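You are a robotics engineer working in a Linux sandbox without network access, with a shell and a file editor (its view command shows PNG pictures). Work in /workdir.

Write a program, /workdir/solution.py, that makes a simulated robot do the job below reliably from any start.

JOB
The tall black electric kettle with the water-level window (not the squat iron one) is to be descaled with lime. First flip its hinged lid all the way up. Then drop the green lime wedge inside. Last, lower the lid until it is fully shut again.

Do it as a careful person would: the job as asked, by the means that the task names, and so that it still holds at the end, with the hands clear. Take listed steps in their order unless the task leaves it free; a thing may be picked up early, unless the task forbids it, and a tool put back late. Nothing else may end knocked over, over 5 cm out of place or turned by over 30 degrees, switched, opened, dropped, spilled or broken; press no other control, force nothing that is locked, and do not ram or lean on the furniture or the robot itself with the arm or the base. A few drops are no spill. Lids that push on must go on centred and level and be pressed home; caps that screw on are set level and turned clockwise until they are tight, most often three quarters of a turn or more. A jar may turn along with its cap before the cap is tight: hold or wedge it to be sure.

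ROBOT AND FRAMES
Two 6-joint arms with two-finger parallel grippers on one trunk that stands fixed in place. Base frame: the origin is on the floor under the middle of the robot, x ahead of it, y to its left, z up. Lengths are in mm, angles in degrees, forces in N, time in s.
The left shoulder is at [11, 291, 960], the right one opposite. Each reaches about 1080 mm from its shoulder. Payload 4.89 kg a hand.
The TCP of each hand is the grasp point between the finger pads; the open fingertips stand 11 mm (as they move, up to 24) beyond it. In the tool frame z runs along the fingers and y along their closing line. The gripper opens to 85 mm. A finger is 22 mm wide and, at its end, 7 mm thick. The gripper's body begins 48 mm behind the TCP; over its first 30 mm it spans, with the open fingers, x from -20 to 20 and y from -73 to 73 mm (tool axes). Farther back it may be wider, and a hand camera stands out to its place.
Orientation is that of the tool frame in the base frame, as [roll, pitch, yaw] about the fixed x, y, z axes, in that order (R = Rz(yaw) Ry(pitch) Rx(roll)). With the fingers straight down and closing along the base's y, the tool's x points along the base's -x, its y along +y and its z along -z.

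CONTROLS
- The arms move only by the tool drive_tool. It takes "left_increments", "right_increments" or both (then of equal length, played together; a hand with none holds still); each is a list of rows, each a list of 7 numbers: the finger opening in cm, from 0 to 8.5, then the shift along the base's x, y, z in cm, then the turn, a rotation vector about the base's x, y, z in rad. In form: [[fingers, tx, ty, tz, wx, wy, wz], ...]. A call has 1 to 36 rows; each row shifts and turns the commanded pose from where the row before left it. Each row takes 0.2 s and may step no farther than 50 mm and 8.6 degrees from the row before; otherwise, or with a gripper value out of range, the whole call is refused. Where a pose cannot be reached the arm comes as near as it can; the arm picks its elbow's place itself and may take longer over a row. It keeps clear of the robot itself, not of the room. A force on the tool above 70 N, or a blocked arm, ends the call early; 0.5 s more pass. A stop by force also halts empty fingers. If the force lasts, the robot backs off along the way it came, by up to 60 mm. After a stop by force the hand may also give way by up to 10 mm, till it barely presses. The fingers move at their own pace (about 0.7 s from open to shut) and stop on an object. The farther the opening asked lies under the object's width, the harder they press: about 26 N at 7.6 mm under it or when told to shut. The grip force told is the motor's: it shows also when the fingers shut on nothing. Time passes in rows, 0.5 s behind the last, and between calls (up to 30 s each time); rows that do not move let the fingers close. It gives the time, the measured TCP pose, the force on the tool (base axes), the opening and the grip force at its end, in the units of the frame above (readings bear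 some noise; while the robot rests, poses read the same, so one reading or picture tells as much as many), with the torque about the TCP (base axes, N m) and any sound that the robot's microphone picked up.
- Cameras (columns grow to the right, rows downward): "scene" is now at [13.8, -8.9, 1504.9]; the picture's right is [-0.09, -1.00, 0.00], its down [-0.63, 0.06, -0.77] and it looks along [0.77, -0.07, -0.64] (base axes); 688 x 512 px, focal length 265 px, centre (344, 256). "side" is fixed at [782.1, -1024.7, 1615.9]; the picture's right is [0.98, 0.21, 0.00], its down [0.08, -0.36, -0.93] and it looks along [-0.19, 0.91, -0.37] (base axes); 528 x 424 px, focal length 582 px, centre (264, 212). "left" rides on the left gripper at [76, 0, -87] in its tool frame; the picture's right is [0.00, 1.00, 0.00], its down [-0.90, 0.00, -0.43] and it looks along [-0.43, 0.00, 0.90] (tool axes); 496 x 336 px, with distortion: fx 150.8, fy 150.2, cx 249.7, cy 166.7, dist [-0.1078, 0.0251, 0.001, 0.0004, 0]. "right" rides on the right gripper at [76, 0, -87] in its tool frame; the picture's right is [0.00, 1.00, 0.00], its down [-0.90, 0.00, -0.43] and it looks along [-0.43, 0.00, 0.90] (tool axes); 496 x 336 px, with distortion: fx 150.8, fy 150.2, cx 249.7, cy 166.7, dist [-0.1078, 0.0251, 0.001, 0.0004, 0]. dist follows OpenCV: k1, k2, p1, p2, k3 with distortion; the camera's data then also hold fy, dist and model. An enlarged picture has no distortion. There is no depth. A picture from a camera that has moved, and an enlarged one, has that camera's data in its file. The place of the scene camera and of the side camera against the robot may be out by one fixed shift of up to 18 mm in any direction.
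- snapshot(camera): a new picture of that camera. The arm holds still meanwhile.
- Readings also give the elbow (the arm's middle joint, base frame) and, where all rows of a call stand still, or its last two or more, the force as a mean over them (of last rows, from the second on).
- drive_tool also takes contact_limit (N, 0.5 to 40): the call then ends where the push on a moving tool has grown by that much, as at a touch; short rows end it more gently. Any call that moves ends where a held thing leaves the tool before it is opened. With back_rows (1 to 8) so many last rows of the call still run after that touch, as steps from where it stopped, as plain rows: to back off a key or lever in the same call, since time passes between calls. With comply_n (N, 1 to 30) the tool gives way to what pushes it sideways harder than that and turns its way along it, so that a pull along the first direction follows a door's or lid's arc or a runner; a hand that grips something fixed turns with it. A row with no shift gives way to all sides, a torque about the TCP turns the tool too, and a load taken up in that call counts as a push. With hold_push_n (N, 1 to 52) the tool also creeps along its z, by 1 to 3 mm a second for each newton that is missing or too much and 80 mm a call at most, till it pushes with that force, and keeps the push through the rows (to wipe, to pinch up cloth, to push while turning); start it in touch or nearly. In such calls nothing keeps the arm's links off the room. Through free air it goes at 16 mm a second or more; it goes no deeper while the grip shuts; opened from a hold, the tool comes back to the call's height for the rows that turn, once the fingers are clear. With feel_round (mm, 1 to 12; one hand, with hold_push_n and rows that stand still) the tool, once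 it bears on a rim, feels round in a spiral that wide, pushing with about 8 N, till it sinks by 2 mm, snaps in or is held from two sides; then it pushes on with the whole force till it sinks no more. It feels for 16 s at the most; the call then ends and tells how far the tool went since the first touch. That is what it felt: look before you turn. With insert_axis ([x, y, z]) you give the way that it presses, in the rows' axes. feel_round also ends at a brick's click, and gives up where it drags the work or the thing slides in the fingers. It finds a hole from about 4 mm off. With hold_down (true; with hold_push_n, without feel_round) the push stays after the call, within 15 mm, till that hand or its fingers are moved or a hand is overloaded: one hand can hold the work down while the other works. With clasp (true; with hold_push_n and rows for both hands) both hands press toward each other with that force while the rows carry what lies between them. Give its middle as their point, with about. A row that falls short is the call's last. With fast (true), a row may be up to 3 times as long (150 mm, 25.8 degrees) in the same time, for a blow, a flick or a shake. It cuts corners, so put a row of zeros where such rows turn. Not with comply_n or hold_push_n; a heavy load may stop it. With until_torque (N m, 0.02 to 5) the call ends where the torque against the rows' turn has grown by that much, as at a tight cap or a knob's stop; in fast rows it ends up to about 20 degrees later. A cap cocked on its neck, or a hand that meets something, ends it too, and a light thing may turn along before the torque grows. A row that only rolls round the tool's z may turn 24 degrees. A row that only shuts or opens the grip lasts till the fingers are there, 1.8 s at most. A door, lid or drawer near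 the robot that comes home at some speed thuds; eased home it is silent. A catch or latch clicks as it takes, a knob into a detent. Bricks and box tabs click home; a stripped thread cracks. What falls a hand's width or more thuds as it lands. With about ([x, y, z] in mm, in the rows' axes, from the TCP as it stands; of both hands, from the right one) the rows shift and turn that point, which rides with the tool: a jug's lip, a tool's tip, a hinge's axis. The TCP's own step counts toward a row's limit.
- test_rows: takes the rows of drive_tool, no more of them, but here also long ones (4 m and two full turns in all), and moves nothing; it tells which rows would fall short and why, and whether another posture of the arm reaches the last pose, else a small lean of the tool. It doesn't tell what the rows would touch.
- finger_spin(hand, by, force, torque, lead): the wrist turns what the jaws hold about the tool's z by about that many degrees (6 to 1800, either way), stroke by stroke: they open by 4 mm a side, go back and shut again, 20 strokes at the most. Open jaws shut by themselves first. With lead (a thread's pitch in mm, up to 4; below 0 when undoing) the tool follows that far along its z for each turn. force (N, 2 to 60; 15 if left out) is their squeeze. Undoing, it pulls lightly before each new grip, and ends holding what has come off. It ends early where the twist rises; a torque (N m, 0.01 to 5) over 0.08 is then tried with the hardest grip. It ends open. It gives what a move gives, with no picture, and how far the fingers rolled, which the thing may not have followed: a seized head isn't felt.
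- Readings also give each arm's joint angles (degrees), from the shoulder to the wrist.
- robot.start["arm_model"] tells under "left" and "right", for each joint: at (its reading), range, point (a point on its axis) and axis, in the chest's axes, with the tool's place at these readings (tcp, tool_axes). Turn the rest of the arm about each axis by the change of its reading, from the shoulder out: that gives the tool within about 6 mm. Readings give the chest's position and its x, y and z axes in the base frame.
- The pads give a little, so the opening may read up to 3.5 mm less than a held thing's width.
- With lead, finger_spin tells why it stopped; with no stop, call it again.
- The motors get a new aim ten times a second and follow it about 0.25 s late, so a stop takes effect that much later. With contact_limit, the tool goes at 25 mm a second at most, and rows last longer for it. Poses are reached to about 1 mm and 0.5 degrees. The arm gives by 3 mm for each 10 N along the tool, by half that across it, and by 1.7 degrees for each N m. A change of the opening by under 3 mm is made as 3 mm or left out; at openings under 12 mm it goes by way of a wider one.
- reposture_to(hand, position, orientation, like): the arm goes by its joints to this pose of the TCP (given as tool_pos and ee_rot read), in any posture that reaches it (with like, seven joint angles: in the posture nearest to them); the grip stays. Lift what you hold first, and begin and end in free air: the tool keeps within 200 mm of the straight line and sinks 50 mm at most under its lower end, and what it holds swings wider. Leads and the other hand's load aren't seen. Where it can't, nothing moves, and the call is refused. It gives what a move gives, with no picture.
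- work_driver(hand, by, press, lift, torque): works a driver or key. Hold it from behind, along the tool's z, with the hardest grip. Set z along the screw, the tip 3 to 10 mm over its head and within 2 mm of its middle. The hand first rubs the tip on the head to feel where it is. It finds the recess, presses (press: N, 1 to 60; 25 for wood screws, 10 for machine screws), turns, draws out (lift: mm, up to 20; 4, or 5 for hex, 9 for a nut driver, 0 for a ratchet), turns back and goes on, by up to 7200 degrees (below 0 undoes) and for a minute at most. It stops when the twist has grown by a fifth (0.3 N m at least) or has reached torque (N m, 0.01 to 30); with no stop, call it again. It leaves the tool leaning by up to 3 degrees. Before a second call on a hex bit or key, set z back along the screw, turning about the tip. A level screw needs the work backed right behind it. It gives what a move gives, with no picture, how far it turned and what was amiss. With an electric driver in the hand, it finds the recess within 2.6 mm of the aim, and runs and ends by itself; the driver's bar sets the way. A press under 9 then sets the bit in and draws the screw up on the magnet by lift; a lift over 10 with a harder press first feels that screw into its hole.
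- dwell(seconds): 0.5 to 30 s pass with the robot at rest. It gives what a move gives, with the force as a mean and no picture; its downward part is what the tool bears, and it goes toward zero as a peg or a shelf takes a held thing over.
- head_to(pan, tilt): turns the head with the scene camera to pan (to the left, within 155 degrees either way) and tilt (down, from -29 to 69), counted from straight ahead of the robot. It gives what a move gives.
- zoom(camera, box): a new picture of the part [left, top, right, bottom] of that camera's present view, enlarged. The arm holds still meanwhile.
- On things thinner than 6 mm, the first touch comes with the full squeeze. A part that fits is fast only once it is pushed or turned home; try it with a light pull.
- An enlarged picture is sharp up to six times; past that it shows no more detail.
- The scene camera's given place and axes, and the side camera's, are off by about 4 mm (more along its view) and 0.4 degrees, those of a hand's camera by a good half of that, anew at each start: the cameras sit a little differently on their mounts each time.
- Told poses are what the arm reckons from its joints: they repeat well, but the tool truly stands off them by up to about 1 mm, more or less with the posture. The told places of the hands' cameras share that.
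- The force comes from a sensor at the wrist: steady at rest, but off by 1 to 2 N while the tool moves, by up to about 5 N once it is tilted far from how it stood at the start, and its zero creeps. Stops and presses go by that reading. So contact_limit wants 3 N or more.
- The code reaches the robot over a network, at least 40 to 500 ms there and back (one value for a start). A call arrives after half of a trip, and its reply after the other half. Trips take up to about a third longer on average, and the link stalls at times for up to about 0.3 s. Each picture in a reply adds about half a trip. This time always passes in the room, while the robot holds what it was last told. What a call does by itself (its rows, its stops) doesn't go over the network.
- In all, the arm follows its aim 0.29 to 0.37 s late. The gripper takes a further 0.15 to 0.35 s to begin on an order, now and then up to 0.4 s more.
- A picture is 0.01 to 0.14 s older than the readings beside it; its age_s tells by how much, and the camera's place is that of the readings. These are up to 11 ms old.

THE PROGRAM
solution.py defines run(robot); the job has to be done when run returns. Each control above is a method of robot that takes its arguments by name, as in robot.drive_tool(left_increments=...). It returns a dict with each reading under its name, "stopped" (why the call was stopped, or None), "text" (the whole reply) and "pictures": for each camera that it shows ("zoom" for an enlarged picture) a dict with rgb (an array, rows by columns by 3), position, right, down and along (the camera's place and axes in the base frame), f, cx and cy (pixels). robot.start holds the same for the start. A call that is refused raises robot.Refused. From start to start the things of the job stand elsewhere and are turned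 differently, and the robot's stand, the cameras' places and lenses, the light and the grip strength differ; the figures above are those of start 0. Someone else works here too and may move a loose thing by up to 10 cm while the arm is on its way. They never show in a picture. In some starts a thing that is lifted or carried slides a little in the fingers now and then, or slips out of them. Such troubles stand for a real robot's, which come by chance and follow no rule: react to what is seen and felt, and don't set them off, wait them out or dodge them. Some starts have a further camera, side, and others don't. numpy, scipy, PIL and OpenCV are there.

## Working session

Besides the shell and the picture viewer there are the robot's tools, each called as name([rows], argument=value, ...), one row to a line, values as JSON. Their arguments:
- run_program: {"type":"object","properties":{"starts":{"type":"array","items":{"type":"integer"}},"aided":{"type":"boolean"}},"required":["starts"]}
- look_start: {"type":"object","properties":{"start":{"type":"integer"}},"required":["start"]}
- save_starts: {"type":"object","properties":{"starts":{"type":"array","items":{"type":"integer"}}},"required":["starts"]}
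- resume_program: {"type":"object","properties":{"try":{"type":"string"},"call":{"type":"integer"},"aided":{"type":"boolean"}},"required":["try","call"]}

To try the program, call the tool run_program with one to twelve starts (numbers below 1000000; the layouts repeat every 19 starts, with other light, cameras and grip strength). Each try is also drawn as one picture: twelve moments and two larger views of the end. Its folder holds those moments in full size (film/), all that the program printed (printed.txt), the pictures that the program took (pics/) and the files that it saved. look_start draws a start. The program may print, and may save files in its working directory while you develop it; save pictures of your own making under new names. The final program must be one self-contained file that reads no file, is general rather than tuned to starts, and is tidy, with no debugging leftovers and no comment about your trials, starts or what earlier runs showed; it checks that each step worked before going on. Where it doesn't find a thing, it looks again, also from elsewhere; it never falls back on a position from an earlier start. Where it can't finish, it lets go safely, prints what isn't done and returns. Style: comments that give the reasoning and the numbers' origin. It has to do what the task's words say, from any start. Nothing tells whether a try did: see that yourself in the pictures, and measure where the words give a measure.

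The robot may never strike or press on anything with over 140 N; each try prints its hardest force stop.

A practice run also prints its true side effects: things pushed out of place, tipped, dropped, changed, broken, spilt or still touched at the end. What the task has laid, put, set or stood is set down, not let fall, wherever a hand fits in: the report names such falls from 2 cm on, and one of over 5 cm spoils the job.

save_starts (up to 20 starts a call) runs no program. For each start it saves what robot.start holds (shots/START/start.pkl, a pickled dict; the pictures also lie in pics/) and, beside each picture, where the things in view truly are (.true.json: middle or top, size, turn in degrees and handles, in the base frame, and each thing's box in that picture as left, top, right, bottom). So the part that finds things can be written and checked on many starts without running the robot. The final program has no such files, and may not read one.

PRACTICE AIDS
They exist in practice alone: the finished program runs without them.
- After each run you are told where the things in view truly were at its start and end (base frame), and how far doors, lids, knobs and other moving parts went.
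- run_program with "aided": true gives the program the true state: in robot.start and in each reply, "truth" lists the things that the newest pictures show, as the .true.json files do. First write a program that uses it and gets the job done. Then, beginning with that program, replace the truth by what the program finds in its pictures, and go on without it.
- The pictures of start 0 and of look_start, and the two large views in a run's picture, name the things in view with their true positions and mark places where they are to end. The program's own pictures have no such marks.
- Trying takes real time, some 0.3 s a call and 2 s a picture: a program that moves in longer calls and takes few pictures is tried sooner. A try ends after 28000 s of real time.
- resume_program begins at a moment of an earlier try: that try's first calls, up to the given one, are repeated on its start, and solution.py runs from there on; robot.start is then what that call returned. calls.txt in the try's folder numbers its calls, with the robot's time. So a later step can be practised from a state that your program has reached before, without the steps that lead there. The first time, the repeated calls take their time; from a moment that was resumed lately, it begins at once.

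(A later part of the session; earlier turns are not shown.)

```bash
cd /workdir && cat src/e_job*
```

```text
# ------------------------------------------------------------------------------------------- job
SPOUT = np.array([0.0, 70.0, RIM])      # where the spout's lip is pressed, clear of the lid
MOUTH = np.array([0.0, 5.0, RIM - 6])   # where the wedge is let go: in the mouth, off the lid
FORECOURT = np.array([-168.0, 118, 0])  # the free worktop between kettle, stove and front edge
SPARE = 24.0                            # the fingers open so much wider than knob or wedge
HOVER = 70.0                            # the hand looks at the wedge from this far back
HARDEST = 45.0                          # a catch takes 40 N at the most

# The ways to hold the wedge: the hand's yaw against it, the gap at which the fingers first bear,
# the point (wedge's frame) to close on, and a cost: for the hold itself, and for each degree that
# the hand leans about the closing line and across it. On a cut face the wedge is widest right at
# the worktop, so both tips have to get down there. On its skin, leaning tips ride up its sloping
# faces, but its two ends stand clear.
Hold = collections.namedtuple("Hold", "yaw width point cost")
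HOLDS = {False: [Hold(0, 23.5, (0, 0, 0), (0, 1, 2.5)), Hold(90, 52, (0, -8, 0), (30, 0.7, 4))],
         True: [Hold(0, 26.5, (0, 0, 4), (10, 4, 6)), Hold(90, 52, (0, 0, 20), (0, 0.3, 1))]}


def arc(start, end):
    """The angles after `start`, up to `end`; 3 degrees apart, the chords miss the arc by 0.03 mm."""
    return np.linspace(start, end, int(abs(end - start) / 3) + 2)[1:]


class Job:
    def __init__(self, robot):
        self.body = Body(robot)
        self.kettle = self.lid_hand = self.free_hand = None
        self.head_error = np.zeros(3)   # of the head camera, against the hands' cameras
        self.may_be_inside = False      # the wedge was last seen over the kettle's mouth
        self.misses = collections.Counter()     # how often each hold on the wedge has failed

    # -- looking
    def park(self, *arms):
        """Hands straight down beside the shoulders, out of the head camera's view of the work."""
        for arm in arms or self.body.arms:
            side = 1 if arm.side == "left" else -1
            arm.travel(Pose(np.array([350.0, side * 400, WORKTOP + 305]), pointing(0, 90)))

    def head_pictures(self):
        """Pictures of the worktop: straight ahead first, then to either side."""
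        for pan in (0, 25, -25):
            self.body.note(self.body.robot.head_to(pan=pan, tilt=38))
            yield self.body.picture("scene")

    def view(self, arm):
        """A pose whose camera, 320 from the kettle's axis, sees all of it below the fingers.

        The two hands look from well apart. With the wedge, the hand keeps over the free worktop.
        """
        heading = 10 if arm is self.lid_hand else -35 if arm.holds() else -55
        return self.kettle.hand(turn(UP, heading) @ [-205, 0, 300], heading, 30)

    def survey(self, *arms, free=(0, 1)):
        """Fit the kettle to the hands' pictures, and follow it if it stands elsewhere than thought.

        Gives the pictures. Changes under 8 mm are within a single camera's error and are left out,
        unless the height is sought as well.
        """
        for _ in range(3):
            for arm in arms:
                arm.travel(self.view(arm), opening=None if arm.holds() else 85)
            extent = placed(np.vstack(kettle_parts() + lid_parts(LID_UP)), self.kettle.pose)
            pictures = [self.body.enlarged(self.body.picture(arm.side), arm.side, extent) for arm in arms]
            fits = [(picture, pose) for picture in pictures
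                    if (pose := track_kettle(picture, self.kettle.pose, self.kettle.lid, free)) is not None]
            if not fits:
                raise Trouble("the hands' cameras do not show the kettle")
            shift = (triangulate(fits) - self.kettle.pose[:3])[list(free)]
            moved = norm(shift)
            if moved > 8 or 2 in free:
                self.kettle.pose[list(free)] += shift
                self.body.room.update(self.kettle)
            if moved < 15:      # else the views were aimed too far beside it
                return pictures
        raise Trouble("the kettle's place does not settle")

    def look_at_lid(self):
        """The lid's angle as seen. It replaces the angle as felt only where the two are far apart."""
        seen = lid_angle(self.survey(self.lid_hand, self.free_hand), self.kettle.pose)
        if abs(seen - self.kettle.lid) > 10:
            self.note_lid(seen)
        return seen

    def note_lid(self, angle):
        self.kettle.lid = float(np.clip(angle, 0, LID_UP))
        self.body.room.update(self.kettle)

    def find_kettle(self):
        self.park()
        for picture in self.head_pictures():
            for foot in tall_dark_places(picture):
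                extent = foot + np.array(list(itertools.product((-150, 150), (-170, 170), (0, 250))))
                pose = guess_kettle(self.body.enlarged(picture, "scene", extent), foot)
                if pose is not None:
                    return self.take_stock(pose, dark_places(picture, pose[2]))
        raise Trouble("no tall black kettle with a window is in sight")

    def take_stock(self, pose, clutter):
        """Share the work between the hands, and better the head camera's estimate with theirs.

        The yaw stays the head's: it sees the window head-on, with spout and handle side-on.
        """
        self.kettle = Kettle(pose)
        self.free_hand, self.lid_hand = self.body.arms[::self.kettle.side]
        self.body.room = Room(self.kettle, clutter)
        self.survey(self.lid_hand, self.free_hand, free=(0, 1, 2))
        self.head_error = pose[:3] - self.kettle.pose[:3]
        self.body.room = Room(self.kettle, clutter - self.head_error[:2])
        print(f"kettle at {self.kettle.pose.round(1)}")

    def search_wedge(self):
        """The wedge's rough place: from the head, or else from the hands, which see round the kettle."""
        self.park()
        top = self.kettle.top + self.head_error[2]
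        for picture in self.head_pictures():
            wedge = find_wedge(picture, top, 8)
            if wedge:
                close = self.body.enlarged(picture, "scene", wedge.pose[:3] + ring(60, 10))
                wedge = find_wedge(close, top, 4)
            if wedge:
                return wedge._replace(pose=wedge.pose - np.r_[self.head_error, 0])
        for arm in (self.free_hand, self.lid_hand):
            arm.travel(self.view(arm), opening=85)
            wedge = find_wedge(self.body.picture(arm.side), self.kettle.top, 5)
            self.park(arm)
            if wedge:
                return wedge
        return None

    # -- the lid
    def hold_kettle(self):
        """Set the lower edge of the shut fingertips on the spout. The touch also gives the height."""
        arm, back = self.free_hand, 22 * UP
        goal = self.kettle.hand(SPOUT, -72, 35, grip=[11, 0, fingertip(0)])
        arm.travel(shifted(goal, back), opening=0)
        lower = arm.approach(goal, back, beyond=15)
        if abs(lower) > 12:     # the cameras give the height to about 4
            raise Trouble("the spout is not where it was seen")
        self.kettle.pose[2] -= lower
        print(f"spout felt {-lower:+.1f} mm from where it was seen")
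        return arm.force[2]

    def press_kettle(self, unloaded, force):
        """Raise the push on the spout to `force`; the arm is a spring of 2 N per mm at the most."""
        arm = self.free_hand
        for _ in range(4):
            missing = force - (arm.force[2] - unloaded)
            if missing < 3:
                return
            arm.move(shifted(arm.aim, -min(missing / 2, 8) * UP), step=2)
        raise Trouble("the kettle gives way under the hand")

    def take_knob(self):
        """Grip the knob from the front. Gives the hand's pose as it would be with the lid shut.

        The fingers slope by 25 degrees: so they clear the dome, and the wrist the cupboard.
        """
        arm, angle = self.lid_hand, self.kettle.lid
        shut = self.kettle.hand(KNOB + 2 * UP, 10, 25, grip=[0, 0, 8])
        goal = self.kettle.swung(shut, angle)
        back = goal.axes @ [0, 0, -65]
        arm.travel(shifted(goal, back), opening=KNOB_WIDTH + SPARE)
        if arm.approach(goal, back) < -4:
            raise Trouble("the hand met something before the knob")
        arm.fingers(0)
        self.check_knob()
        arm.relax()
        if angle < 8:   # closing has centred the hand on the knob, more truly than the cameras could
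            across = goal.axes[:, 1]
            self.kettle.pose[:3] += across * ((arm.pose.position - goal.position) @ across)
        return self.kettle.swung(arm.aim, -angle)

    def check_knob(self):
        if abs(self.lid_hand.gap - KNOB_WIDTH) > 5:
            raise Trouble(f"the knob is not in the fingers (gap {self.lid_hand.gap:.0f} mm)")

    def swing(self, grip, *angles, twist=None):
        """Lead the knob through these angles. Gives the angle that the hand truly came to."""
        arm = self.lid_hand
        arm.move(*[self.kettle.swung(grip, angle, twist) for angle in angles])
        self.check_knob()
        reached = self.kettle.bearing(arm.pose.position) - self.kettle.bearing(grip.position)
        self.note_lid(reached)
        return reached

    def pull_catch(self, grip, unloaded):
        """Pull a little harder each time, and press the spout as much harder, till the catch yields.

        Till then the arm only bends, and the hand turns at half the rate so as not to roll off.
        """
        free = self.lid_hand.force
        for angle in np.arange(2.0, 31, 2):
            reached = self.swing(grip, angle, twist=angle / 2)
            pull = norm(self.lid_hand.force - free)
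            if reached > 5 and angle - reached < 5:
                return angle
            if pull > HARDEST:
                break
            self.press_kettle(unloaded, pull + 8)
        raise Trouble("the lid's catch does not yield")

    def push_to_stop(self, grip, angle):
        """Swing up to near the stop, then on in small steps till it pushes back with 6 N."""
        arm, near = self.lid_hand, max(angle, LID_UP - 8)
        reached = self.swing(grip, *arc(angle, near))
        free = arm.force
        for angle in np.arange(near + 2, LID_UP + 20, 2):
            reached = self.swing(grip, angle)
            onward = self.kettle.swung(grip, reached + 1).position - self.kettle.swung(grip, reached).position
            if (free - arm.force) @ onward / norm(onward) > 6 and reached > LID_UP - 5:
                self.note_lid(LID_UP)
                return
        raise Trouble(f"the lid's stop was not felt at {reached:.0f} degrees")

    def open_lid(self):
        self.look_at_lid()
        unloaded = self.hold_kettle()
        self.press_kettle(unloaded, 20)
        grip = self.take_knob()
        self.push_to_stop(grip, self.kettle.lid if self.kettle.lid > 8 else self.pull_catch(grip, unloaded))
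        self.let_go()
        if self.look_at_lid() < LID_UP - 10:
            raise Trouble("the lid did not stay up")

    def shut_lid(self):
        self.look_at_lid()
        arm, grip = self.lid_hand, self.take_knob()
        self.body.sounds.clear()
        ajar = min(self.kettle.lid, 6)      # clear of the catch: the force there is the hand's zero
        self.swing(grip, *arc(self.kettle.lid, ajar))
        free = arm.force[2]
        self.swing(grip, *arc(ajar, 0))
        # The lid now rests on its catch. Press 2 mm (4 N) at a time till it clicks, and once more.
        for _ in range(20):
            clicked = self.body.heard("click")
            arm.move(shifted(arm.aim, -2 * UP), step=1)
            push = arm.force[2] - free
            if push > (15 if clicked else HARDEST):
                break
        else:
            raise Trouble("the lid does not bear on the kettle")
        print(f"lid pressed with {push:.0f} N, {'a' if self.body.heard('click') else 'no'} click")
        self.note_lid(0)
        self.let_go()
        if self.look_at_lid() > 10:
            raise Trouble("the lid is not shut")

    # -- the wedge
    def wedge_grip(self, wedge, blocked):
        """The best hold on the wedge, and the hand's pose for it with the fingertips on the worktop."""
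        arm, options = self.free_hand, []
        for hold, flip, pitch, roll in itertools.product(
                HOLDS[wedge.on_skin], (0, 180), range(-45, 46, 15), range(-22, 23, 11)):
            cost = np.dot(hold.cost, [1, abs(pitch), abs(roll)]) + 40 * self.misses[hold]
            options.append((cost, hold, turn(UP, wedge.pose[3] + hold.yaw + flip) @ turn(X, roll), pitch))
        best = np.inf, None, None
        for cost, hold, frame, pitch in sorted(options, key=lambda option: option[0]):
            if cost > best[0]:
                break
            axes, opening = frame @ pointing(0, 90 + pitch), hold.width + SPARE
            # Leaning pads take it with their lower half, at the height where it is widest.
            pad, floor = axes @ [-5.5 * np.sign(pitch), 0, fingertip(opening)], lowest_tip(axes, opening)
            pad += axes[:, 2] / axes[2, 2] * max(floor + hold.point[2] - pad[2], 0)
            goal = Pose(placed([*hold.point[:2], 0], wedge.pose) - [*pad[:2], floor], axes)
            ends = [arm.solve(pose) for pose in (goal, shifted(goal, axes @ [0, 0, -HOVER]))]
            if any(joints is None for joints in ends) or any(norm(rotvec(axes @ a.T)) < 0.15 for a in blocked):
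                continue
            balls = np.vstack([arm.balls(joints, opening) for joints in np.linspace(*ends, 4)])
            clearance = arm.clearance(balls)
            cost += (3 * max(0, MARGIN - clearance) + 0.7 * self.body.room.crowding(balls)
                     + 0.1 * abs(ends[0][5] - arm.joints[5]))
            if clearance > 3 and cost < best[0]:
                best = cost, hold, goal
        if best[1] is None:
            raise Trouble("the wedge lies where the hand has no room")
        return best[1:]

    def pick_wedge(self, wedge):
        """Hover, look and correct till the wedge lies between the fingers; then go down and take it."""
        arm, blocked = self.free_hand, []
        for looks in range(8):
            hold, goal = self.wedge_grip(wedge, blocked)
            back = goal.axes @ [0, 0, -HOVER]
            arm.travel(shifted(goal, back), hold.width + SPARE)
            before, wedge = wedge, find_wedge(self.body.picture(arm.side), self.kettle.top, 5, wedge.on_skin)
            if wedge is None:
                raise Trouble("the wedge is no longer under the hand")
            off = norm(placed(hold.point, wedge.pose) - placed(hold.point, before.pose))
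            turned = (wedge.pose[3] - before.pose[3] + 90) % 180 - 90
            # A tilted wedge looks different from each side: ask less each time, up to the 10 to spare.
            if off > 3 + looks or abs(turned) > 8 + 2 * looks:
                continue
            self.misses[hold] += 1      # till it has worked
            if arm.approach(goal, back, beyond=8) > -5:
                self.lift_wedge(hold)
                self.misses[hold] -= 1
                return
            blocked.append(goal.axes)
            arm.withdraw()
        raise Trouble("the hand does not get down round the wedge")

    def lift_wedge(self, hold):
        arm = self.free_hand
        # The tips come forward as they close; they are to end 1 mm above the worktop.
        sink = lowest_tip(arm.aim.axes, arm.opening) - lowest_tip(arm.aim.axes, hold.width)
        arm.move(shifted(arm.aim, (max(sink, 0) + 1) * UP))
        arm.fingers(hold.width + 11)        # five steps of the pinch end 4 under its width
        self.pinch()
        arm.withdraw()
        self.check_wedge()

    def pinch(self):
        """Close till the wedge is just firmly held: the full 26 N or more could crush it.

        The fingers' least step is 3 mm, and each mm under the wedge's width adds 2 to 5 N.
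        """
        arm = self.free_hand
        while arm.squeeze < 8:
            if arm.gap < 14:
                raise Trouble("the fingers closed on nothing")
            arm.fingers(arm.opening - 3)
            self.body.note(self.body.robot.dwell(seconds=0.5))

    def sees_wedge_in_hand(self):
        arm = self.free_hand
        picture, pose = self.body.picture(arm.side), arm.pose
        between = np.array(list(itertools.product(range(-30, 31, 3), range(-6, 7, 3), [12])))
        pixels = project(picture, between @ pose.axes.T + pose.position)
        return sample(lime_green(picture).astype(float), pixels).mean() > 0.1

    def check_wedge(self):
        """See that the wedge is still there, and close up if it has slid to a thinner part."""
        if not (self.free_hand.holds() and self.sees_wedge_in_hand()):
            raise Trouble("the wedge is not in the fingers")
        self.pinch()

    def carry_wedge(self):
        """Low over the worktop, where a slip does no harm, to before the kettle; then up and in."""
        arm = self.free_hand
        arm.travel(self.kettle.hand(FORECOURT + 75 * UP, -45, 90))
        self.survey(arm)
        self.check_wedge()
        # Fingers that hold it by its ends open wider than the mouth has room for: they stay higher.
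        goal, back = self.kettle.hand(MOUTH + (12 * UP if arm.gap > 40 else 0), -45, 42, grip=[0, 0, 12]), 50 * UP
        try:
            arm.travel(shifted(goal, back))
            if arm.approach(goal, back) < -10 and arm.holds():
                raise Trouble("the wedge met something over the kettle's mouth")
            arm.withdraw(opening=arm.gap + 20)
        finally:    # let go or slipped: it can have gone in only from over the mouth
            self.may_be_inside = norm(arm.pose.position[:2] - goal.position[:2]) < body_radius(RIM)

    def drop_wedge(self):
        """The water hides the wedge: it is inside once it has gone from the hand over the mouth
        and lies nowhere on the worktop."""
        for _ in range(2):
            wedge = self.search_wedge()
            if wedge is None and self.may_be_inside:
                return
            if wedge is None:
                raise Trouble("the wedge is nowhere in sight")
            self.may_be_inside = False
            self.pick_wedge(wedge)
            self.carry_wedge()
        raise Trouble("the wedge did not land in the kettle")

    # -- ending a step
    def let_go(self):
        """Free both hands without a jerk; a wedge that is still held is set down before the kettle."""
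        if self.kettle is None:
            return
        self.lid_hand.withdraw(opening=KNOB_WIDTH + SPARE)
        arm = self.free_hand
        arm.withdraw()
        if arm.holds():
            goal, back = self.kettle.hand(FORECOURT, -45, 90, grip=[0, 0, fingertip(arm.gap)]), HOVER * UP
            arm.travel(shifted(goal, back))
            arm.approach(goal, back, beyond=8)
            arm.withdraw(opening=arm.gap + SPARE)


def attempt(job, name, step, tries):
    """Try a step; after each setback the hands are freed, and the step looks afresh."""
    for _ in range(tries):
        try:
            step()
            print(f"done: {name}")
            return True
        except (Trouble, job.body.robot.Refused) as trouble:
            print(f"{name}: {trouble}")
        try:
            job.let_go()
        except (Trouble, job.body.robot.Refused) as trouble:
            print(f"letting go: {trouble}")
    return False


def run(robot):
    job = Job(robot)
    steps = [("find the kettle", job.find_kettle, 2), ("flip the lid up", job.open_lid, 4),
             ("drop the wedge in", job.drop_wedge, 8), ("shut the lid", job.shut_lid, 4)]
    while steps and attempt(job, *steps[0]):
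        steps.pop(0)
    attempt(job, "clear the hands", job.park, 2)
    if steps:
        print("NOT DONE:", "; ".join(name for name, _, _ in steps))
```

```bash
cd /workdir && cat src/c_vision* 
```

```text
# ---------------------------------------------------------------------------------------- seeing
WORKTOP = 915.0     # the standard height; only the first guess, the fit and a touch correct it
SEARCHED = (350, 1100, -600, 600)   # x and y limits of what the arms could reach on a worktop


def project(picture, points):
    """Pixel places of base-frame points."""
    d = np.asarray(points, float) - picture["position"]
    depth = np.maximum(d @ picture["along"], 1.0)
    x, y = d @ picture["right"] / depth, d @ picture["down"] / depth
    scale = picture["f"]
    if picture.get("dist") is not None:
        r2 = x * x + y * y
        scale = scale * (1 + picture["dist"][0] * r2 + picture["dist"][1] * r2 * r2)
    return np.stack([picture["cx"] + scale * x, picture["cy"] + scale * y], axis=-1)


def sample(image, pixels, outside=None):
    return ndimage.map_coordinates(image, [pixels[..., 1], pixels[..., 0]], order=1,
                                   mode="nearest" if outside is None else "constant",
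                                   cval=outside or 0.0)


def log_grey(picture, blur):
    """Log brightness: differences in it are ratios, whatever the light. The 12 damps the grain."""
    return cv2.GaussianBlur(np.log(picture["rgb"].mean(axis=2, dtype=np.float32) + 12), (0, 0), blur)


def pixels_per_mm(picture, point):
    return picture["f"] / ((point - picture["position"]) @ picture["along"])


def outline(parts, pose, picture, spacing=4.0):
    """Points (own frame) on the outline that the parts' union shows, with its outward normals."""
    hulls, found = [], []
    for part in parts:
        pixels = project(picture, placed(part, pose))
        order = cv2.convexHull(pixels.astype(np.float32), returnPoints=False).ravel()
        corners = pixels[order]
        edges = np.roll(corners, -1, axis=0) - corners
        normals = np.c_[edges[:, 1], -edges[:, 0]] / np.maximum(norm(edges), 1e-9)[:, None]
        hulls.append((normals, (normals * corners).sum(axis=1)))
        loop = part[np.r_[order, order[0]]]
        run = np.r_[0, np.cumsum(norm(edges))]
        at = np.arange(0, run[-1], spacing * pixels_per_mm(picture, pose[:3] + 120 * UP))
        found.append((np.column_stack([np.interp(at, run, c) for c in loop.T]),
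                      normals[np.searchsorted(run, at, side="right") - 1]))
    points, normals = (np.vstack(each) for each in zip(*found))
    beyond = project(picture, placed(points, pose)) + 2 * normals
    hidden = np.any([(beyond @ n.T < limit).all(axis=1) for n, limit in hulls], axis=0)
    return points[~hidden], normals[~hidden]


def edge_meter(parts, pose, picture, blur):
    """A function of the pose: how well (-1 to 1) the outline of these dark parts lies on edges.

    `blur` (mm) sets how far off an edge still counts. A step of a quarter in brightness counts
    almost as much as a larger one, so that glare and the bright worktop don't outvote the rest.
    """
    points, normals = outline(parts, pose, picture)
    width = max(0.8, blur * pixels_per_mm(picture, pose[:3] + 120 * UP))
    grey = log_grey(picture, width)

    def meter(at):
        pixels = project(picture, placed(points, at))
        step = sample(grey, pixels + width * normals) - sample(grey, pixels - width * normals)
        return np.mean(step / (np.abs(step) + 0.25))
    return meter


def window_meter(picture, pose, blur):
    """A function of the pose: how much the window's pale stripe stands out from the black wall."""
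    grey = log_grey(picture, max(0.7, blur * pixels_per_mm(picture, pose[:3] + 120 * UP)))
    lines = np.array([window_line(offset) for offset in (0, -18, 18)])

    def meter(at):
        middle, left, right = sample(grey, project(picture, placed(lines, at)))
        return np.mean(middle - np.maximum(left, right))
    return meter


def faces_window(picture, pose):
    """Whether the window is seen within 45 degrees of head-on; beyond that it merges with the outline."""
    middle = placed(window_line()[6], pose)
    outward = turn(UP, pose[3] + WINDOW_BEARING) @ X
    sight = (picture["position"] - middle) * [1, 1, 0]
    return outward @ sight > np.cos(np.radians(45)) * norm(sight)


def fit_kettle(picture, pose, lid=0.0, free=(0, 1, 2, 3), blurs=(8, 4, 2)):
    """Refine the pose's `free` entries from coarse to fine. Gives the pose and its edge score."""
    pose, free, parts = np.array(pose, float), list(free), kettle_parts(lid)
    for blur in blurs:
        edges, window = edge_meter(parts, pose, picture, blur), window_meter(picture, pose, max(blur, 3))
        weight = 0.1 if faces_window(picture, pose) else 0     # the window is a tenth of what is seen

        def misfit(values):
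            pose[free] = values
            return -edges(pose) - weight * window(pose)
        simplex = pose[free] + 1.5 * blur * np.eye(len(free) + 1, len(free), -1)
        bounds = optimize.Bounds(pose[free] - 8 * blur, pose[free] + 8 * blur)   # no edge draws farther
        pose[free] = optimize.minimize(misfit, pose[free], method="Nelder-Mead", bounds=bounds, options={
            "initial_simplex": simplex, "xatol": 0.1, "fatol": 1e-4}).x
    return pose, edges(pose)


def tall_dark_places(picture, count=3):
    """Places on the worktop where something kettle-sized is dark with bright worktop round its foot."""
    grey = log_grey(picture, 1.0)
    x, y = np.meshgrid(np.arange(*SEARCHED[:2], 10.0), np.arange(*SEARCHED[2:], 10.0))
    feet = np.stack([x, y, np.full_like(x, WORKTOP)], axis=-1)
    away = (feet - picture["position"]) * [1, 1, 0]
    away /= norm(away)[..., None]
    across = np.cross(UP, away)

    def seen(spots):
        return np.array([sample(grey, project(picture, feet + a * away + b * across + z * UP))
                         for a, b, z in spots])
    # The upper quartile, so that the whole shape has to be dark but for the window and glints.
    inside = np.percentile(seen([(0, b, z) for b in (-50, -25, 0, 25, 50) for z in (-30, 20, 80, 140, 200)]),
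                           75, axis=0)
    around = [seen(spots).mean(axis=0) for spots in (
        [(-110, b, 0) for b in (-40, 0, 40)],
        [(0, 100, z) for z in (-30, 20, 70)], [(0, -100, z) for z in (-30, 20, 70)])]
    score = (np.min(around, axis=0) + np.mean(around, axis=0)) / 2 - inside
    peaks = (score == ndimage.maximum_filter(score, 15)) & (score > 0.3)
    return feet[peaks][np.argsort(-score[peaks])[:count]]


def is_kettle(picture, pose, score):
    """The right kettle scores 0.45 to 0.6 on its edges, other dark things under 0.2.

    Its window is nearly twice as bright as its wall, and is sought a little to either side.
    """
    window = window_meter(picture, pose, 3)
    stripe = max(window(pose + [0, 0, 0, yaw]) for yaw in range(-12, 13, 2))
    return score > 0.3 and (stripe > 0.2 or not faces_window(picture, pose))


def guess_kettle(picture, foot):
    """The pose in which the kettle's outline explains the dark thing at `foot`, or None."""
    pose, _ = fit_kettle(picture, [*foot, 0], free=(0, 1), blurs=(12, 6))
    parts, poses = kettle_parts(), [np.r_[pose[:3], yaw] for yaw in range(-180, 180, 10)]
    pose = max(poses, key=lambda p: edge_meter(parts, p, picture, 5)(p))
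    pose, _ = fit_kettle(picture, pose, free=(0, 1, 3), blurs=(6, 3))
    pose, score = fit_kettle(picture, pose, blurs=(3, 1.5))     # the camera may sit 18 mm too high or low
    return pose if is_kettle(picture, pose, score) else None


def track_kettle(picture, pose, lid, free):
    """The kettle's pose near where it was last known, or None.

    A fit finds it from about 40 mm off, but it may have been moved by 100 or its lid have fallen.
    """
    shifts = sorted(itertools.product((0, -60, 60), repeat=2), key=norm)
    for shift, angle in itertools.product(shifts, (lid, LID_UP if lid < LID_UP / 2 else 0)):
        found, score = fit_kettle(picture, pose + [*shift, 0, 0], angle, free)
        if is_kettle(picture, found, score):
            return found
    return None


def triangulate(fits):
    """The kettle's place from pairs of picture and fitted pose.

    A fit scatters by about 2 mm across its camera's line of sight and by 4 along it; so it gets
    a quarter of the weight there.
    """
    sights = [pose[:3] + RIM / 2 * UP - picture["position"] for picture, pose in fits]
    weights = [np.eye(3) - 0.75 * np.outer(sight, sight) / (sight @ sight) for sight in sights]
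    return np.linalg.solve(sum(weights), sum(weight @ pose[:3] for weight, (_, pose) in zip(weights, fits)))


def lid_angle(pictures, pose):
    """The lid's angle at which the kettle's outline fits best."""
    return max(np.linspace(0, LID_UP, 21), key=lambda angle: sum(
        edge_meter(kettle_parts(angle), pose, picture, 2)(pose) for picture in pictures))


def dark_places(picture, top):
    """Places (x, y) where the pale worktop is hidden by something under half as bright."""
    x, y = np.meshgrid(np.arange(*SEARCHED[:2], 10.0), np.arange(*SEARCHED[2:], 10.0))
    places = np.c_[x.ravel(), y.ravel(), np.full(x.size, top)]
    grey = sample(log_grey(picture, 1.0), project(picture, places))
    return places[grey < np.percentile(grey, 65) - 0.8, :2]


def lime_green(picture):
    """A mask of the lime's colour. Pale, nearly grey pixels give the colour of the light.

    Against that, peel and flesh have 10 % or more of green over red and 40 % or more over blue;
    wood and brass are redder, and dark green paint is bluer.
    """
    rgb = cv2.GaussianBlur(picture["rgb"].astype(np.float32), (0, 0), 0.7)
    tint = np.log((rgb[..., 1:2] + 8) / (rgb[..., ::2] + 8))
    grey = rgb.mean(axis=2)
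    pale = (grey >= np.median(grey)) & (rgb.max(axis=2) < 250) & (np.abs(tint).max(axis=2) < 0.3)
    if pale.any():
        tint -= np.median(tint[pale], axis=0)
    return (tint[..., 0] > 0.04) & (tint[..., 1] > 0.25)


Wedge = collections.namedtuple("Wedge", "pose on_skin misfit")


def fit_wedge(picture, pixels, place, was_on_skin):
    """The wedge, lying near `place`, whose outline best matches these pixels; misfit in mm.

    From above, its two ways of lying look alike to within 1 mm: the way seen before gets that credit.
    """
    around = ring(1, 0, n=24)[:, :2].T
    seen, scale = (pixels @ around).max(axis=0), pixels_per_mm(picture, place)

    def errors(values, shape):
        shown = project(picture, placed(shape, [*values[:2], place[2], values[2]]))
        error = ((shown @ around).max(axis=0) - seen) / scale
        return error - 0.6 * error.mean()   # blur and glare shrink the patch all round
    fits = []
    for on_skin, yaw in itertools.product((False, True), range(0, 360, 60)):
        fit = optimize.least_squares(errors, [*place[:2], yaw], args=(wedge_points(on_skin),), ftol=1e-3)
        fits.append(Wedge(np.insert(fit.x, 2, place[2]), on_skin, np.sqrt(np.mean(fit.fun ** 2))))
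    return min(fits, key=lambda wedge: wedge.misfit - (wedge.on_skin == was_on_skin))


def find_wedge(picture, top, tolerance, was_on_skin=None):
    """The green patch on the worktop that is most like the wedge in size and shape, or None."""
    labels, _ = ndimage.label(ndimage.binary_closing(lime_green(picture)))
    wedges = []
    for label in np.flatnonzero(np.bincount(labels.ravel())[1:] >= 12) + 1:
        pixels = np.argwhere(labels == label)[:, ::-1].astype(float)
        u, v = (pixels.mean(axis=0) - [picture["cx"], picture["cy"]]) / picture["f"]
        sight = picture["along"] + u * picture["right"] + v * picture["down"]
        if sight[2] > -0.2:
            continue
        place = picture["position"] + sight * (top + 10 - picture["position"][2]) / sight[2] - 10 * UP
        area = len(pixels) / pixels_per_mm(picture, place) ** 2      # the whole wedge: 500 to 1500
        if 200 < area < 2500 and SEARCHED[0] < place[0] < SEARCHED[1] and SEARCHED[2] < place[1] < SEARCHED[3]:
            wedges.append(fit_wedge(picture, pixels, place, was_on_skin))
    return min((w for w in wedges if w.misfit < tolerance), key=lambda w: w.misfit, default=None)
```

```bash
cd /workdir && cat src/d_room* 
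```

```text
# ------------------------------------------------------------------------------------------ room
Pose = collections.namedtuple("Pose", "position axes")


def shifted(pose, by):
    return Pose(pose.position + by, pose.axes)


class Kettle:
    """Where the kettle is, and hand poses laid out for a spout that points to the robot's left.

    With the spout to the right they are mirrored, so that -x is always the robot's side.
    """

    def __init__(self, pose, lid=0.0):
        self.pose, self.lid = np.array(pose, float), lid
        self.side = 1 if np.cos(np.radians(pose[3])) > 0 else -1

    @property
    def top(self):
        """The worktop's height."""
        return self.pose[2]

    def at(self, point):
        return placed(np.multiply(point, [self.side, 1, 1]), self.pose)

    def hand(self, point, heading, pitch, grip=(0, 0, 0)):
        """The pose that brings the tool's point `grip` to the kettle's `point`."""
        axes = pointing(self.pose[3] + (heading if self.side > 0 else 180 - heading), pitch)
        return Pose(self.at(point) - axes @ grip, axes)

    def swung(self, pose, angle, twist=None):
        """A pose carried about the hinge by `angle`; its axes turn by `twist`, if that is given."""
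        axis, hinge = turn(UP, self.pose[3]) @ X, self.at(HINGE)
        return Pose(hinge + turn(axis, angle) @ (pose.position - hinge),
                    turn(axis, angle if twist is None else twist) @ pose.axes)

    def bearing(self, position):
        """The angle above level at which a place lies from the hinge."""
        _, y, z = (position - self.at(HINGE)) @ turn(UP, self.pose[3])
        return np.degrees(np.arctan2(z, y))


class Room:
    """What the arms must keep clear of: the kettle, the wall cupboard, and other things nearby."""

    def __init__(self, kettle, clutter):
        # The kettle stands at the back of the worktop, under wall cupboards. Triangulated, their
        # underside is 478 above the worktop and their door knobs reach 75 before the kettle's axis.
        self.cupboard = np.array([kettle.pose[0] - 75, kettle.top + 475])
        self.clutter = cKDTree(np.vstack([clutter, kettle.pose[:2]]))
        self.update(kettle)

    def update(self, kettle):
        wall = [ring(body_radius(z), z) for z in np.arange(20, RIM, 10)]
        self.kettle = cKDTree(placed(np.vstack(kettle_parts(kettle.lid) + wall), kettle.pose))
        self.top = kettle.top

    def clearance(self, balls):
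        """The least gap between these balls (x, y, z, radius) and the kettle or the cupboard."""
        cupboard = norm(np.maximum(self.cupboard - balls[:, [0, 2]], 0))
        return np.min(np.minimum(cupboard, self.kettle.query(balls[:, :3])[0]) - balls[:, 3])

    def crowding(self, balls):
        """How far the balls reach over the clutter. Its height is unknown; jars stand up to 200."""
        low = balls[balls[:, 2] - balls[:, 3] < self.top + 200]
        return np.max(low[:, 3] + 10 - self.clutter.query(low[:, :2])[0], initial=0)


# ------------------------------------------------------------------------------------------ arms
JOINTS = [0, 1, 3, 4, 5, 6]         # the third of the seven readings is no joint
ELBOW_UP = [15, 20, 75, 110, 90, 0]  # the posture that every pose is solved from, so that none flips
ROW_STEP, ROW_TURN = 40.0, 8.0      # a row may go 50 mm and 8.6 degrees
TOUCH = 4.0                         # the force reading wanders by up to 2 N while the tool moves
MARGIN = 20.0                       # kept from things on the way, where both ends have as much


def fingertip(gap):
    """How far the fingertips stand beyond the TCP; they swing forward as they close."""
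    return np.interp(gap, [0, 20, 50, 85], [24, 23.7, 20.9, 11])


def lowest_tip(axes, gap):
    """The height above the TCP of the lowest corner of the 22 by 7 fingertips."""
    return min(axes[2] @ [x, y, fingertip(gap)] for x in (-11, 11) for y in (-gap / 2 - 7, gap / 2 + 7))


def hand_balls(gap):
    """The hand as balls (x, y, z, radius) in the tool frame: fingers, knuckles, body, camera."""
    finger = [(gap / 2 + 4, fingertip(gap) - 12, 12), (gap / 2 + 12, -20, 15),
              (38 + gap / 7, -58, 22), (42, -85, 24)]
    return np.array([[0, side * y, z, r] for y, z, r in finger for side in (-1, 1)]
                    + [[0, 0, z, 40] for z in (-100, -135, -170, -205)]
                    + [[80, 0, -99, 23], [50, 0, -105, 16], [-44, 0, -102, 25], [0, 0, -242, 55]])


class Body:
    """The robot with its latest readings and the sounds heard so far."""

    def __init__(self, robot):
        self.robot, self.readings, self.sounds = robot, robot.start, []
        self.room = None
        self.left, self.right = self.arms = Arm(self, "left"), Arm(self, "right")

    def note(self, reply):
        self.readings = reply
        self.sounds += [line for line in reply["text"].splitlines() if line.startswith("heard")]
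        return reply["stopped"]

    def heard(self, sound):
        return any(sound in line for line in self.sounds)

    def picture(self, camera):
        return self.robot.snapshot(camera=camera)["pictures"][camera]

    def enlarged(self, picture, camera, points):
        """A new, enlarged picture of the part of `picture` that shows these points."""
        pixels, size = project(picture, points), picture["rgb"].shape[1::-1]
        low, high = np.clip([pixels.min(axis=0) - 8, pixels.max(axis=0) + 8], 0, size)
        if min(high - low) < 16:
            return picture
        return self.robot.zoom(camera=camera, box=[int(v) for v in (*low, *high)])["pictures"]["zoom"]


class Arm:
    """One arm: its kinematics, checked moves through free air, and moves that feel their way."""

    def __init__(self, body, side):
        self.body, self.side = body, side
        model, chest = body.robot.start["arm_model"][side], np.array(body.readings["chest position"])
        self.zero, self.limits, self.spins, self.pivots = (
            np.array(model[key])[JOINTS] for key in ("at", "range", "axis", "point"))
        self.pivots += chest
        self.tool = Pose(model["tcp"] + chest, np.array(model["tool_axes"]).T)
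        self.aim = self.pose    # the commanded pose; under load the arm lags it by about 0.6 mm per N
        self.opening = 85.0     # the commanded gap
        self.way_out = None     # while the hand is at its work: the step back, in the tool frame

    def read(self, name):
        return np.array(self.body.readings[f"{self.side}_{name}"])

    @property
    def pose(self):
        return Pose(self.read("tool_pos"), Rotation.from_euler("xyz", self.read("ee_rot"), True).as_matrix())

    @property
    def joints(self):
        return self.read("joint angles")[JOINTS]

    @property
    def gap(self):
        return float(self.read("finger_gap"))

    @property
    def squeeze(self):
        return float(self.read("finger_force"))

    @property
    def force(self):
        return self.read("wrist_force")

    def chain(self, joints):
        """The tool's pose, and a point on and the direction of each joint's axis."""
        turns = Rotation.from_rotvec(self.spins * np.radians(joints - self.zero)[:, None]).as_matrix()
        axes, shift, pivots, spins = np.eye(3), np.zeros(3), [], []
        for pivot, spin, own in zip(self.pivots, self.spins, turns):
            pivots.append(axes @ pivot + shift)
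            spins.append(axes @ spin)
            axes = axes @ own
            shift = pivots[-1] - axes @ pivot
        return Pose(axes @ self.tool.position + shift, axes @ self.tool.axes), np.array(pivots), np.array(spins)

    def solve(self, pose):
        """Joint angles for a pose by damped least squares, or None if it is out of easy reach."""
        def off(joints):
            return rotvec(pose.axes @ self.chain(joints)[0].axes.T)
        joints = min((np.r_[ELBOW_UP[:5], roll] for roll in np.arange(-180.0, 180, 45)), key=lambda j: norm(off(j)))
        for _ in range(60):
            now, pivots, spins = self.chain(joints)
            error = np.r_[pose.position - now.position, 300 * rotvec(pose.axes @ now.axes.T)]   # 300 mm to the radian
            if norm(error) < 0.3:
                joints[5] = (joints[5] + 180) % 360 - 180
                free = np.minimum(joints - self.limits[:, 0], self.limits[:, 1] - joints).min() > 8
                # A straight elbow or wrist is singular: the robot could leave it either way.
                return joints if free and joints[2] > 15 and 12 < joints[4] < 168 else None
            jacobian = np.vstack([np.cross(spins, now.position - pivots).T, 300 * spins.T])
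            step = np.linalg.solve(jacobian.T @ jacobian + 100 * np.eye(6), jacobian.T @ error)
            joints += np.degrees(step * min(1, 0.3 / np.abs(step).max()))
        return None

    def balls(self, joints, gap=None):
        """Hand, what it holds, wrist and forearm as balls (x, y, z, radius) in the base frame."""
        pose, pivots, _ = self.chain(joints)
        hand = hand_balls(self.gap if gap is None else gap)
        if self.holds():
            hand = np.vstack([hand, [0, 0, 15, 28]])
        links = np.vstack([np.linspace(pivots[2], pivots[3], 7), pivots[4]])
        return np.vstack([np.c_[hand[:, :3] @ pose.axes.T + pose.position, hand[:, 3]],
                          np.c_[links, np.full(len(links), 55)]])

    def clearance(self, balls):
        """The least gap between these balls and the room or the other arm."""
        other = next(arm for arm in self.body.arms if arm is not self)
        theirs = other.balls(other.joints)
        gap = np.min(norm(balls[:, None, :3] - theirs[:, :3]) - balls[:, 3:] - theirs[:, 3])
        return min(gap, self.body.room.clearance(balls)) if self.body.room else gap

    def holds(self):
        """Whether the fingers press on something. Shut on nothing they press too, but with no gap."""
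        return self.squeeze > 2 and self.gap > 6

    def drive(self, rows, **options):
        """Play rows of (shift, turn); gives the reason if they were cut short."""
        rows = [[self.opening / 10, *(np.asarray(shift) / 10).tolist(), *np.asarray(spin, float).tolist()]
                for shift, spin in rows]
        for first in range(0, len(rows), 36):
            stopped = self.body.note(self.body.robot.drive_tool(
                **{f"{self.side}_increments": rows[first:first + 36]}, **options))
            if stopped:
                self.aim = self.pose
                return stopped
        return None

    def follow(self, poses, step=ROW_STEP, **options):
        """Lead the commanded pose straight from each of these poses to the next."""
        rows = []
        for pose in poses:
            shift, spin = pose.position - self.aim.position, rotvec(pose.axes @ self.aim.axes.T)
            count = int(max(norm(shift) / step, np.degrees(norm(spin)) / ROW_TURN)) + 1
            rows += [(shift / count, spin / count)] * count
            self.aim = pose
        return self.drive(rows, **options)

    def move(self, *poses, step=ROW_STEP):
        """As follow, where nothing ought to stop the hand."""
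        stopped = self.follow(poses, step)
        if stopped:
            raise Trouble(stopped)

    def fingers(self, opening):
        self.opening = opening
        self.drive([(np.zeros(3), np.zeros(3))])

    def route(self, goal, gap=None):
        """Joint angles along a clear way to the goal: direct, or else over the nearest detour."""
        ends = self.joints, self.solve(goal)
        if ends[1] is None:
            raise Trouble(f"the {self.side} hand cannot reach {goal.position.round()}")
        # Things on the worktop, the stove's grates among them, are passed 40 above it.
        floor = self.body.room.top + 40 if self.body.room else WORKTOP

        def gaps(joints):
            balls = self.balls(joints, gap)
            return np.array([self.clearance(balls), np.min(balls[:, 2] - balls[:, 3]) - floor])
        needed = np.min([gaps(ends[0]), gaps(ends[1]), [MARGIN, 0]], axis=0) - 3
        if gaps(ends[1])[0] < 0:
            raise Trouble(f"no room for the {self.side} hand at {goal.position.round()}")
        bases = [self.chain(joints)[0] for joints in np.linspace(*ends, 3)]
        offsets = sorted(itertools.product((0, -80, -160), (0, 80, -80, 160, -160), (0, 80, 160)), key=norm)
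        for offset, base in itertools.product(offsets, bases):
            via = self.solve(shifted(base, offset)) if any(offset) else np.mean(ends, axis=0)
            if via is not None:
                way = np.vstack([np.linspace(a, b, int(np.abs(b - a).max() / 3) + 2)[1:]
                                 for a, b in ((ends[0], via), (via, ends[1]))])
                if all((gaps(joints) >= needed).all() for joints in way):
                    return way
        raise Trouble(f"no clear way for the {self.side} hand to {goal.position.round()}")

    def travel(self, goal, opening=None):
        """Go to a pose through free air, and set the fingers on the way."""
        way = self.route(goal, max(self.gap, opening or 0))
        self.aim = self.pose
        self.opening = self.opening if opening is None else opening
        stride = 1 if self.holds() else 2       # half the speed with a load
        self.move(*[self.chain(joints)[0] for joints in way[stride - 1:-1:stride]], goal)
        if norm(self.pose.position - goal.position) > 8:
            raise Trouble(f"the {self.side} hand fell short of {goal.position.round()}")

    def approach(self, goal, back, beyond=0.0):
        """From about `back` off the goal, go up to `beyond` past it or till the hand touches.

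        Gives how far past the goal the hand came to rest.
        """
        forward = -np.asarray(back) / norm(back)
        self.aim, self.way_out = self.pose, goal.axes.T @ back
        self.follow([shifted(goal, back), shifted(goal, beyond * forward)], step=4, contact_limit=TOUCH)
        return (self.pose.position - goal.position) @ forward

    def relax(self):
        """Take the load off the hand by commanding the pose that the load has bent it to."""
        if norm(self.pose.position - self.aim.position) > 1.5:
            self.follow([self.pose], step=3)

    def withdraw(self, opening=None):
        """Take the load off the hand, set its fingers, and go back the way it came in."""
        if self.way_out is None:
            return
        self.relax()
        if opening is not None:
            self.fingers(opening)
        way_out, self.way_out = self.pose.axes @ self.way_out, None
        self.move(shifted(self.aim, way_out), step=10)
```

```bash
cd /workdir && cat dev/lg.sh dev/hook.py dev/stress.py; ls runs | tail -20; dev/lg.sh 028_start58 . ZZZ | awk '/pick_wedge/{n++} n==3' | cut -c1-260 | head -60
```

```text
#!/bin/bash
# lg.sh run from to
sed -E 's/array//g; s/np.float(64|32)//g; s/ +/ /g; s/\[ /[/g; s/lag \[[^]]*\] //; s/Fl [-0-9.]+ //; s/Wedge\(pose=//; s/([0-9]\.[0-9][0-9])[0-9]+/\1/g; s/stopped in row [0-9]+ \((left|right) hand\)/STOP/' /workdir/runs/$1/log.txt | awk -v a="$2" -v b="$3" '$0~a{on=1} on&&$0~b{exit} on' | sed -E 's/ \[\]//; s/ [-0-9.]+ \[[-0-9., ]+\] [0-9]+$//' | cut -c1-150


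# dev hook
_run = run
def run(robot):
    import time
    log = open("log.txt", "w")
    np.set_printoptions(precision=1, suppress=True, linewidth=200)
    def wrap(cls, name, show=False):
        f = getattr(cls, name)
        def g(self, *a, **k):
            if not show: print('>', name, getattr(self, 'side', ''), file=log)
            r = f(self, *a, **k)
            if show: print('  =', name, r if not isinstance(r, tuple) else (r[0].yaw, r[1].position, r[1].axes[:, 2].round(2).tolist(), r[1].axes[2, 1].round(2)), file=log)
            log.flush()
            return r
        setattr(cls, name, g)
    for n in "survey search_wedge hold_kettle take_knob pull_catch push_to_stop shut_lid pick_wedge carry_wedge let_go park".split(): wrap(Job, n)
    for n in "look_at_lid swing wedge_grip sees_wedge_in_hand".split(): wrap(Job, n, True)
    wrap(Arm, "approach", True)
    for n in ("fit_kettle", "find_wedge"):
        def mk(f, n):
            def g(*a, **k):
                r = f(*a, **k); print('  ~', n, r, file=log); return r
            return g
        globals()[n] = mk(globals()[n], n)
    d = Arm.drive
    def drive(self, rows, **o):
        r = d(self, rows, **o); R = self.body.readings
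        T = {t['name']: t for t in R.get('truth', [])}
        print('   ', R['t'], self.side[0], len(rows), self.pose.position, 'lag', self.pose.position - self.aim.position, 'F', self.force, 'Fl', R['left_wrist_force'][2], 'gap', self.gap, self.squeeze, (r or '')[:60], [l for l in R['text'].splitlines() if l.startswith('heard')], T.get('kettle lid', {}).get('now', ''), T.get('kettle', {}).get('centre', ''), T.get('kettle', {}).get('tilt', ''), file=log)
        return r
    Arm.drive = drive
    _run(robot)
    log.close()


# dev stress
_drop = Job.drop_wedge
_todo = []
def _stress(self):
    if not hasattr(self, 'todo'):
        rs = np.random.RandomState(int(abs(self.kettle.pose[0] * 1000)) % 10000)
        T = [(-125, 25, 90), (-75, 100, 40), (0, 128, 0), (60, 130, 90), (-150, -30, 70), (-130, -140, 0), (-300, -100, 30), (70, 230, 100), (-110, 60, 140), (-30, 250, 20)]
        self.todo = [(*T[i], rs.choice([4, 40])) for i in rs.permutation(len(T))[:5]]
        self.fails = 0
    while self.todo:
        try:
            wedge = self.search_wedge()
            if wedge is None: print('  NOT FOUND'); self.todo = []; break
            print('  seen', (wedge.pose - self.kettle.pose).round(), wedge.on_skin)
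            self.pick_wedge(wedge)
            arm = self.free_hand
            print('  got', arm.gap, arm.squeeze, 'lean', arm.pose.axes[:, 2].round(2))
            x, y, yaw, h = self.todo.pop()
            keep = self.misses; self.misses = collections.Counter({k: 100 for v in HOLDS.values() for k in v if (k.yaw == 90) != (arm.gap > 40)})
            try: _, g = self.wedge_grip(Wedge(np.r_[self.kettle.at([x, y, h]), yaw], wedge.on_skin, 0), [])
            finally: self.misses = keep
            back = g.axes @ [0, 0, -HOVER]
            arm.travel(shifted(g, back)); arm.approach(g, back); arm.withdraw(opening=arm.gap + SPARE)
            print('put', x, y, yaw, h)
        except Trouble as e:
            print('  trouble', e); self.let_go(); self.fails += 1
            if self.fails > 6: self.todo = []
    _drop(self)
Job.drop_wedge = _stress
024_start54
024_start56
024_start57
025_start58
025_start61
025_start63
025_start66
025_start74
026_start112
026_start58
026_start67
026_start93
027_start112
027_start58
027_start67
028_start112
028_start58
028_start67
028_start77
028_start80
> pick_wedge 
 = wedge_grip (0, ([763.1, 93.5, 938.7]), [0.19, -0.17, -0.97], (0.0))
 208.7 l 20 [749.4 105.9 1006.3] F [-0.6 0.4 0.7] gap 46.7 0.0 
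 ~ find_wedge ([761.4, 94.6, 915.4, 135.1]), on_skin=False, misfit=(0.81))
 214.1 l 21 [762.3 93.5 938.9] F [-0.2 0.1 1.4] gap 46.7 0.1 STOP: the force on the tool changed 
 = approach -0.36
 215.1 l 1 [762.3 93.6 941.9] F [0. 0.2 0. ] gap 46.7 0.1 
 216.6 l 1 [762.2 93.5 942. ] F [0.3 0.3 0. ] gap 34.9 0.1 
 218.3 l 1 [762.2 93.5 942. ] F [0.4 0.3 0.1] gap 32.0 0.1 
 221.3 l 1 [762.2 93.5 942. ] F [0.2 0.3 0. ] gap 28.8 0.1 
 224.3 l 1 [762.2 93.5 942. ] F [0.2 0.2 -0.1] gap 25.9 0.0 
 227.2 l 1 [762.2 93.5 942. ] F [0. 0.2 0.1] gap 28.2 0.1 
 229.4 l 8 [760.9 95.7 950.1] F [0.4 -0.6 -0.6] gap 23.7 1.4 STOP: the held thing left the tool; 
> let_go 
> search_wedge 
> park 
 234.7 l 22 [349.9 399.4 1219.8] F [0.3 0.1 0.4] gap 23.7 1.8 
 235.8 r 1 [349.8 -399.8 1219.8] F [0.3 0.3 -0.2] gap 85.1 0.1 
 ~ find_wedge None
 ~ find_wedge None
 ~ find_wedge None
 246.1 l 18 [749.4 183.7 1215.9] F [-1. -0.2 1.4] gap 85.1 0.1 ['heard: thud, thud, thud, thud'] 
 ~ find_wedge None
> park 
 250.9 l 18 [350.1 400. 1219.5] F [0.2 0. 0.2] gap 85.1 0.1 
 255.2 r 17 [668.5 -21.4 1215.9] F [-5.4 -3.5 -0.4] gap 85.1 0.0 
 ~ find_wedge None
> park 
 260.0 r 17 [350.3 -399.4 1219.5] F [0.8 0.1 -0.6] gap 85.1 0.0 
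> search_wedge 
> park 
 261.1 l 1 [350.4 399.9 1219.6] F [0.7 0.3 0.7] gap 85.1 0.1 
 262.2 r 1 [350.1 -400.5 1219.8] F [0.7 0.3 -0.3] gap 85.1 0.0 
 ~ find_wedge None
 ~ find_wedge None
 ~ find_wedge None
 272.8 l 18 [749.6 182.3 1216.4] F [-1.4 0. 1.8] gap 85.1 0.0 
 ~ find_wedge None
> park 
 277.7 l 18 [350. 401.3 1219. ] F [0.8 -0.1 0.3] gap 85.1 0.1 
 282.0 r 17 [667.8 -21.7 1216.2] F [-4.8 -2.8 -0.1] gap 85.1 0.0 
 ~ find_wedge None
> park 
 286.6 r 17 [350. -399.9 1220.2] F [0.3 0.6 -0.5] gap 85.1 0.0 
> let_go 
> search_wedge 
> park 
 287.7 l 1 [350. 400.2 1220.2] F [0.3 -0.6 -0.1] gap 85.1 0.1 
 288.9 r 1 [350.1 -400.6 1220.1] F [0.6 0.8 -0.4] gap 85.1 0.2 
 ~ find_wedge None
 ~ find_wedge None
 ~ find_wedge None
 299.6 l 18 [750.3 182.4 1215.4] F [-0.6 0.3 1.5] gap 85.1 0.1 
 ~ find_wedge None
> park 
 304.5 l 18 [350.3 399.8 1219.9] F [0.8 0.3 0.2] gap 85.1 0.2 
 308.8 r 17 [667.6 -20.9 1216. ] F [-4.9 -3.5 0. ] gap 85.1 0.1 
 ~ find_wedge None
> park 
 313.5 r 17 [350. -399.7 1218.8] F [0.7 0.2 -0.5] gap 85.1 0.1 
```

```bash
cd /workdir && ls runs/028_start58 | head; grep -n "" runs/028_start58/calls.txt | awk -F: '$1>1' | grep -E " 2(1[4-9]|2[0-9]|3[0-5])\.[0-9]" | cut -c1-250 | head -40; head -3 runs/028_start58/calls.txt | cut -c1-250
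```

```text
calls.txt
film
film.png
log.txt
pics
printed.txt
solution.py
116:116 214.1 s drive_tool
117:117 215.1 s drive_tool
118:118 216.6 s drive_tool
119:119 218.3 s drive_tool
120:120 219.6 s dwell
121:121 221.3 s drive_tool
122:122 222.5 s dwell
123:123 224.3 s drive_tool
124:124 225.5 s dwell
125:125 227.2 s drive_tool
126:126 228.5 s dwell
127:127 229.4 s drive_tool
128:128 234.7 s drive_tool
129:129 235.8 s drive_tool
1 2.6 s drive_tool
2 5.5 s drive_tool
3 6.9 s head_to
```

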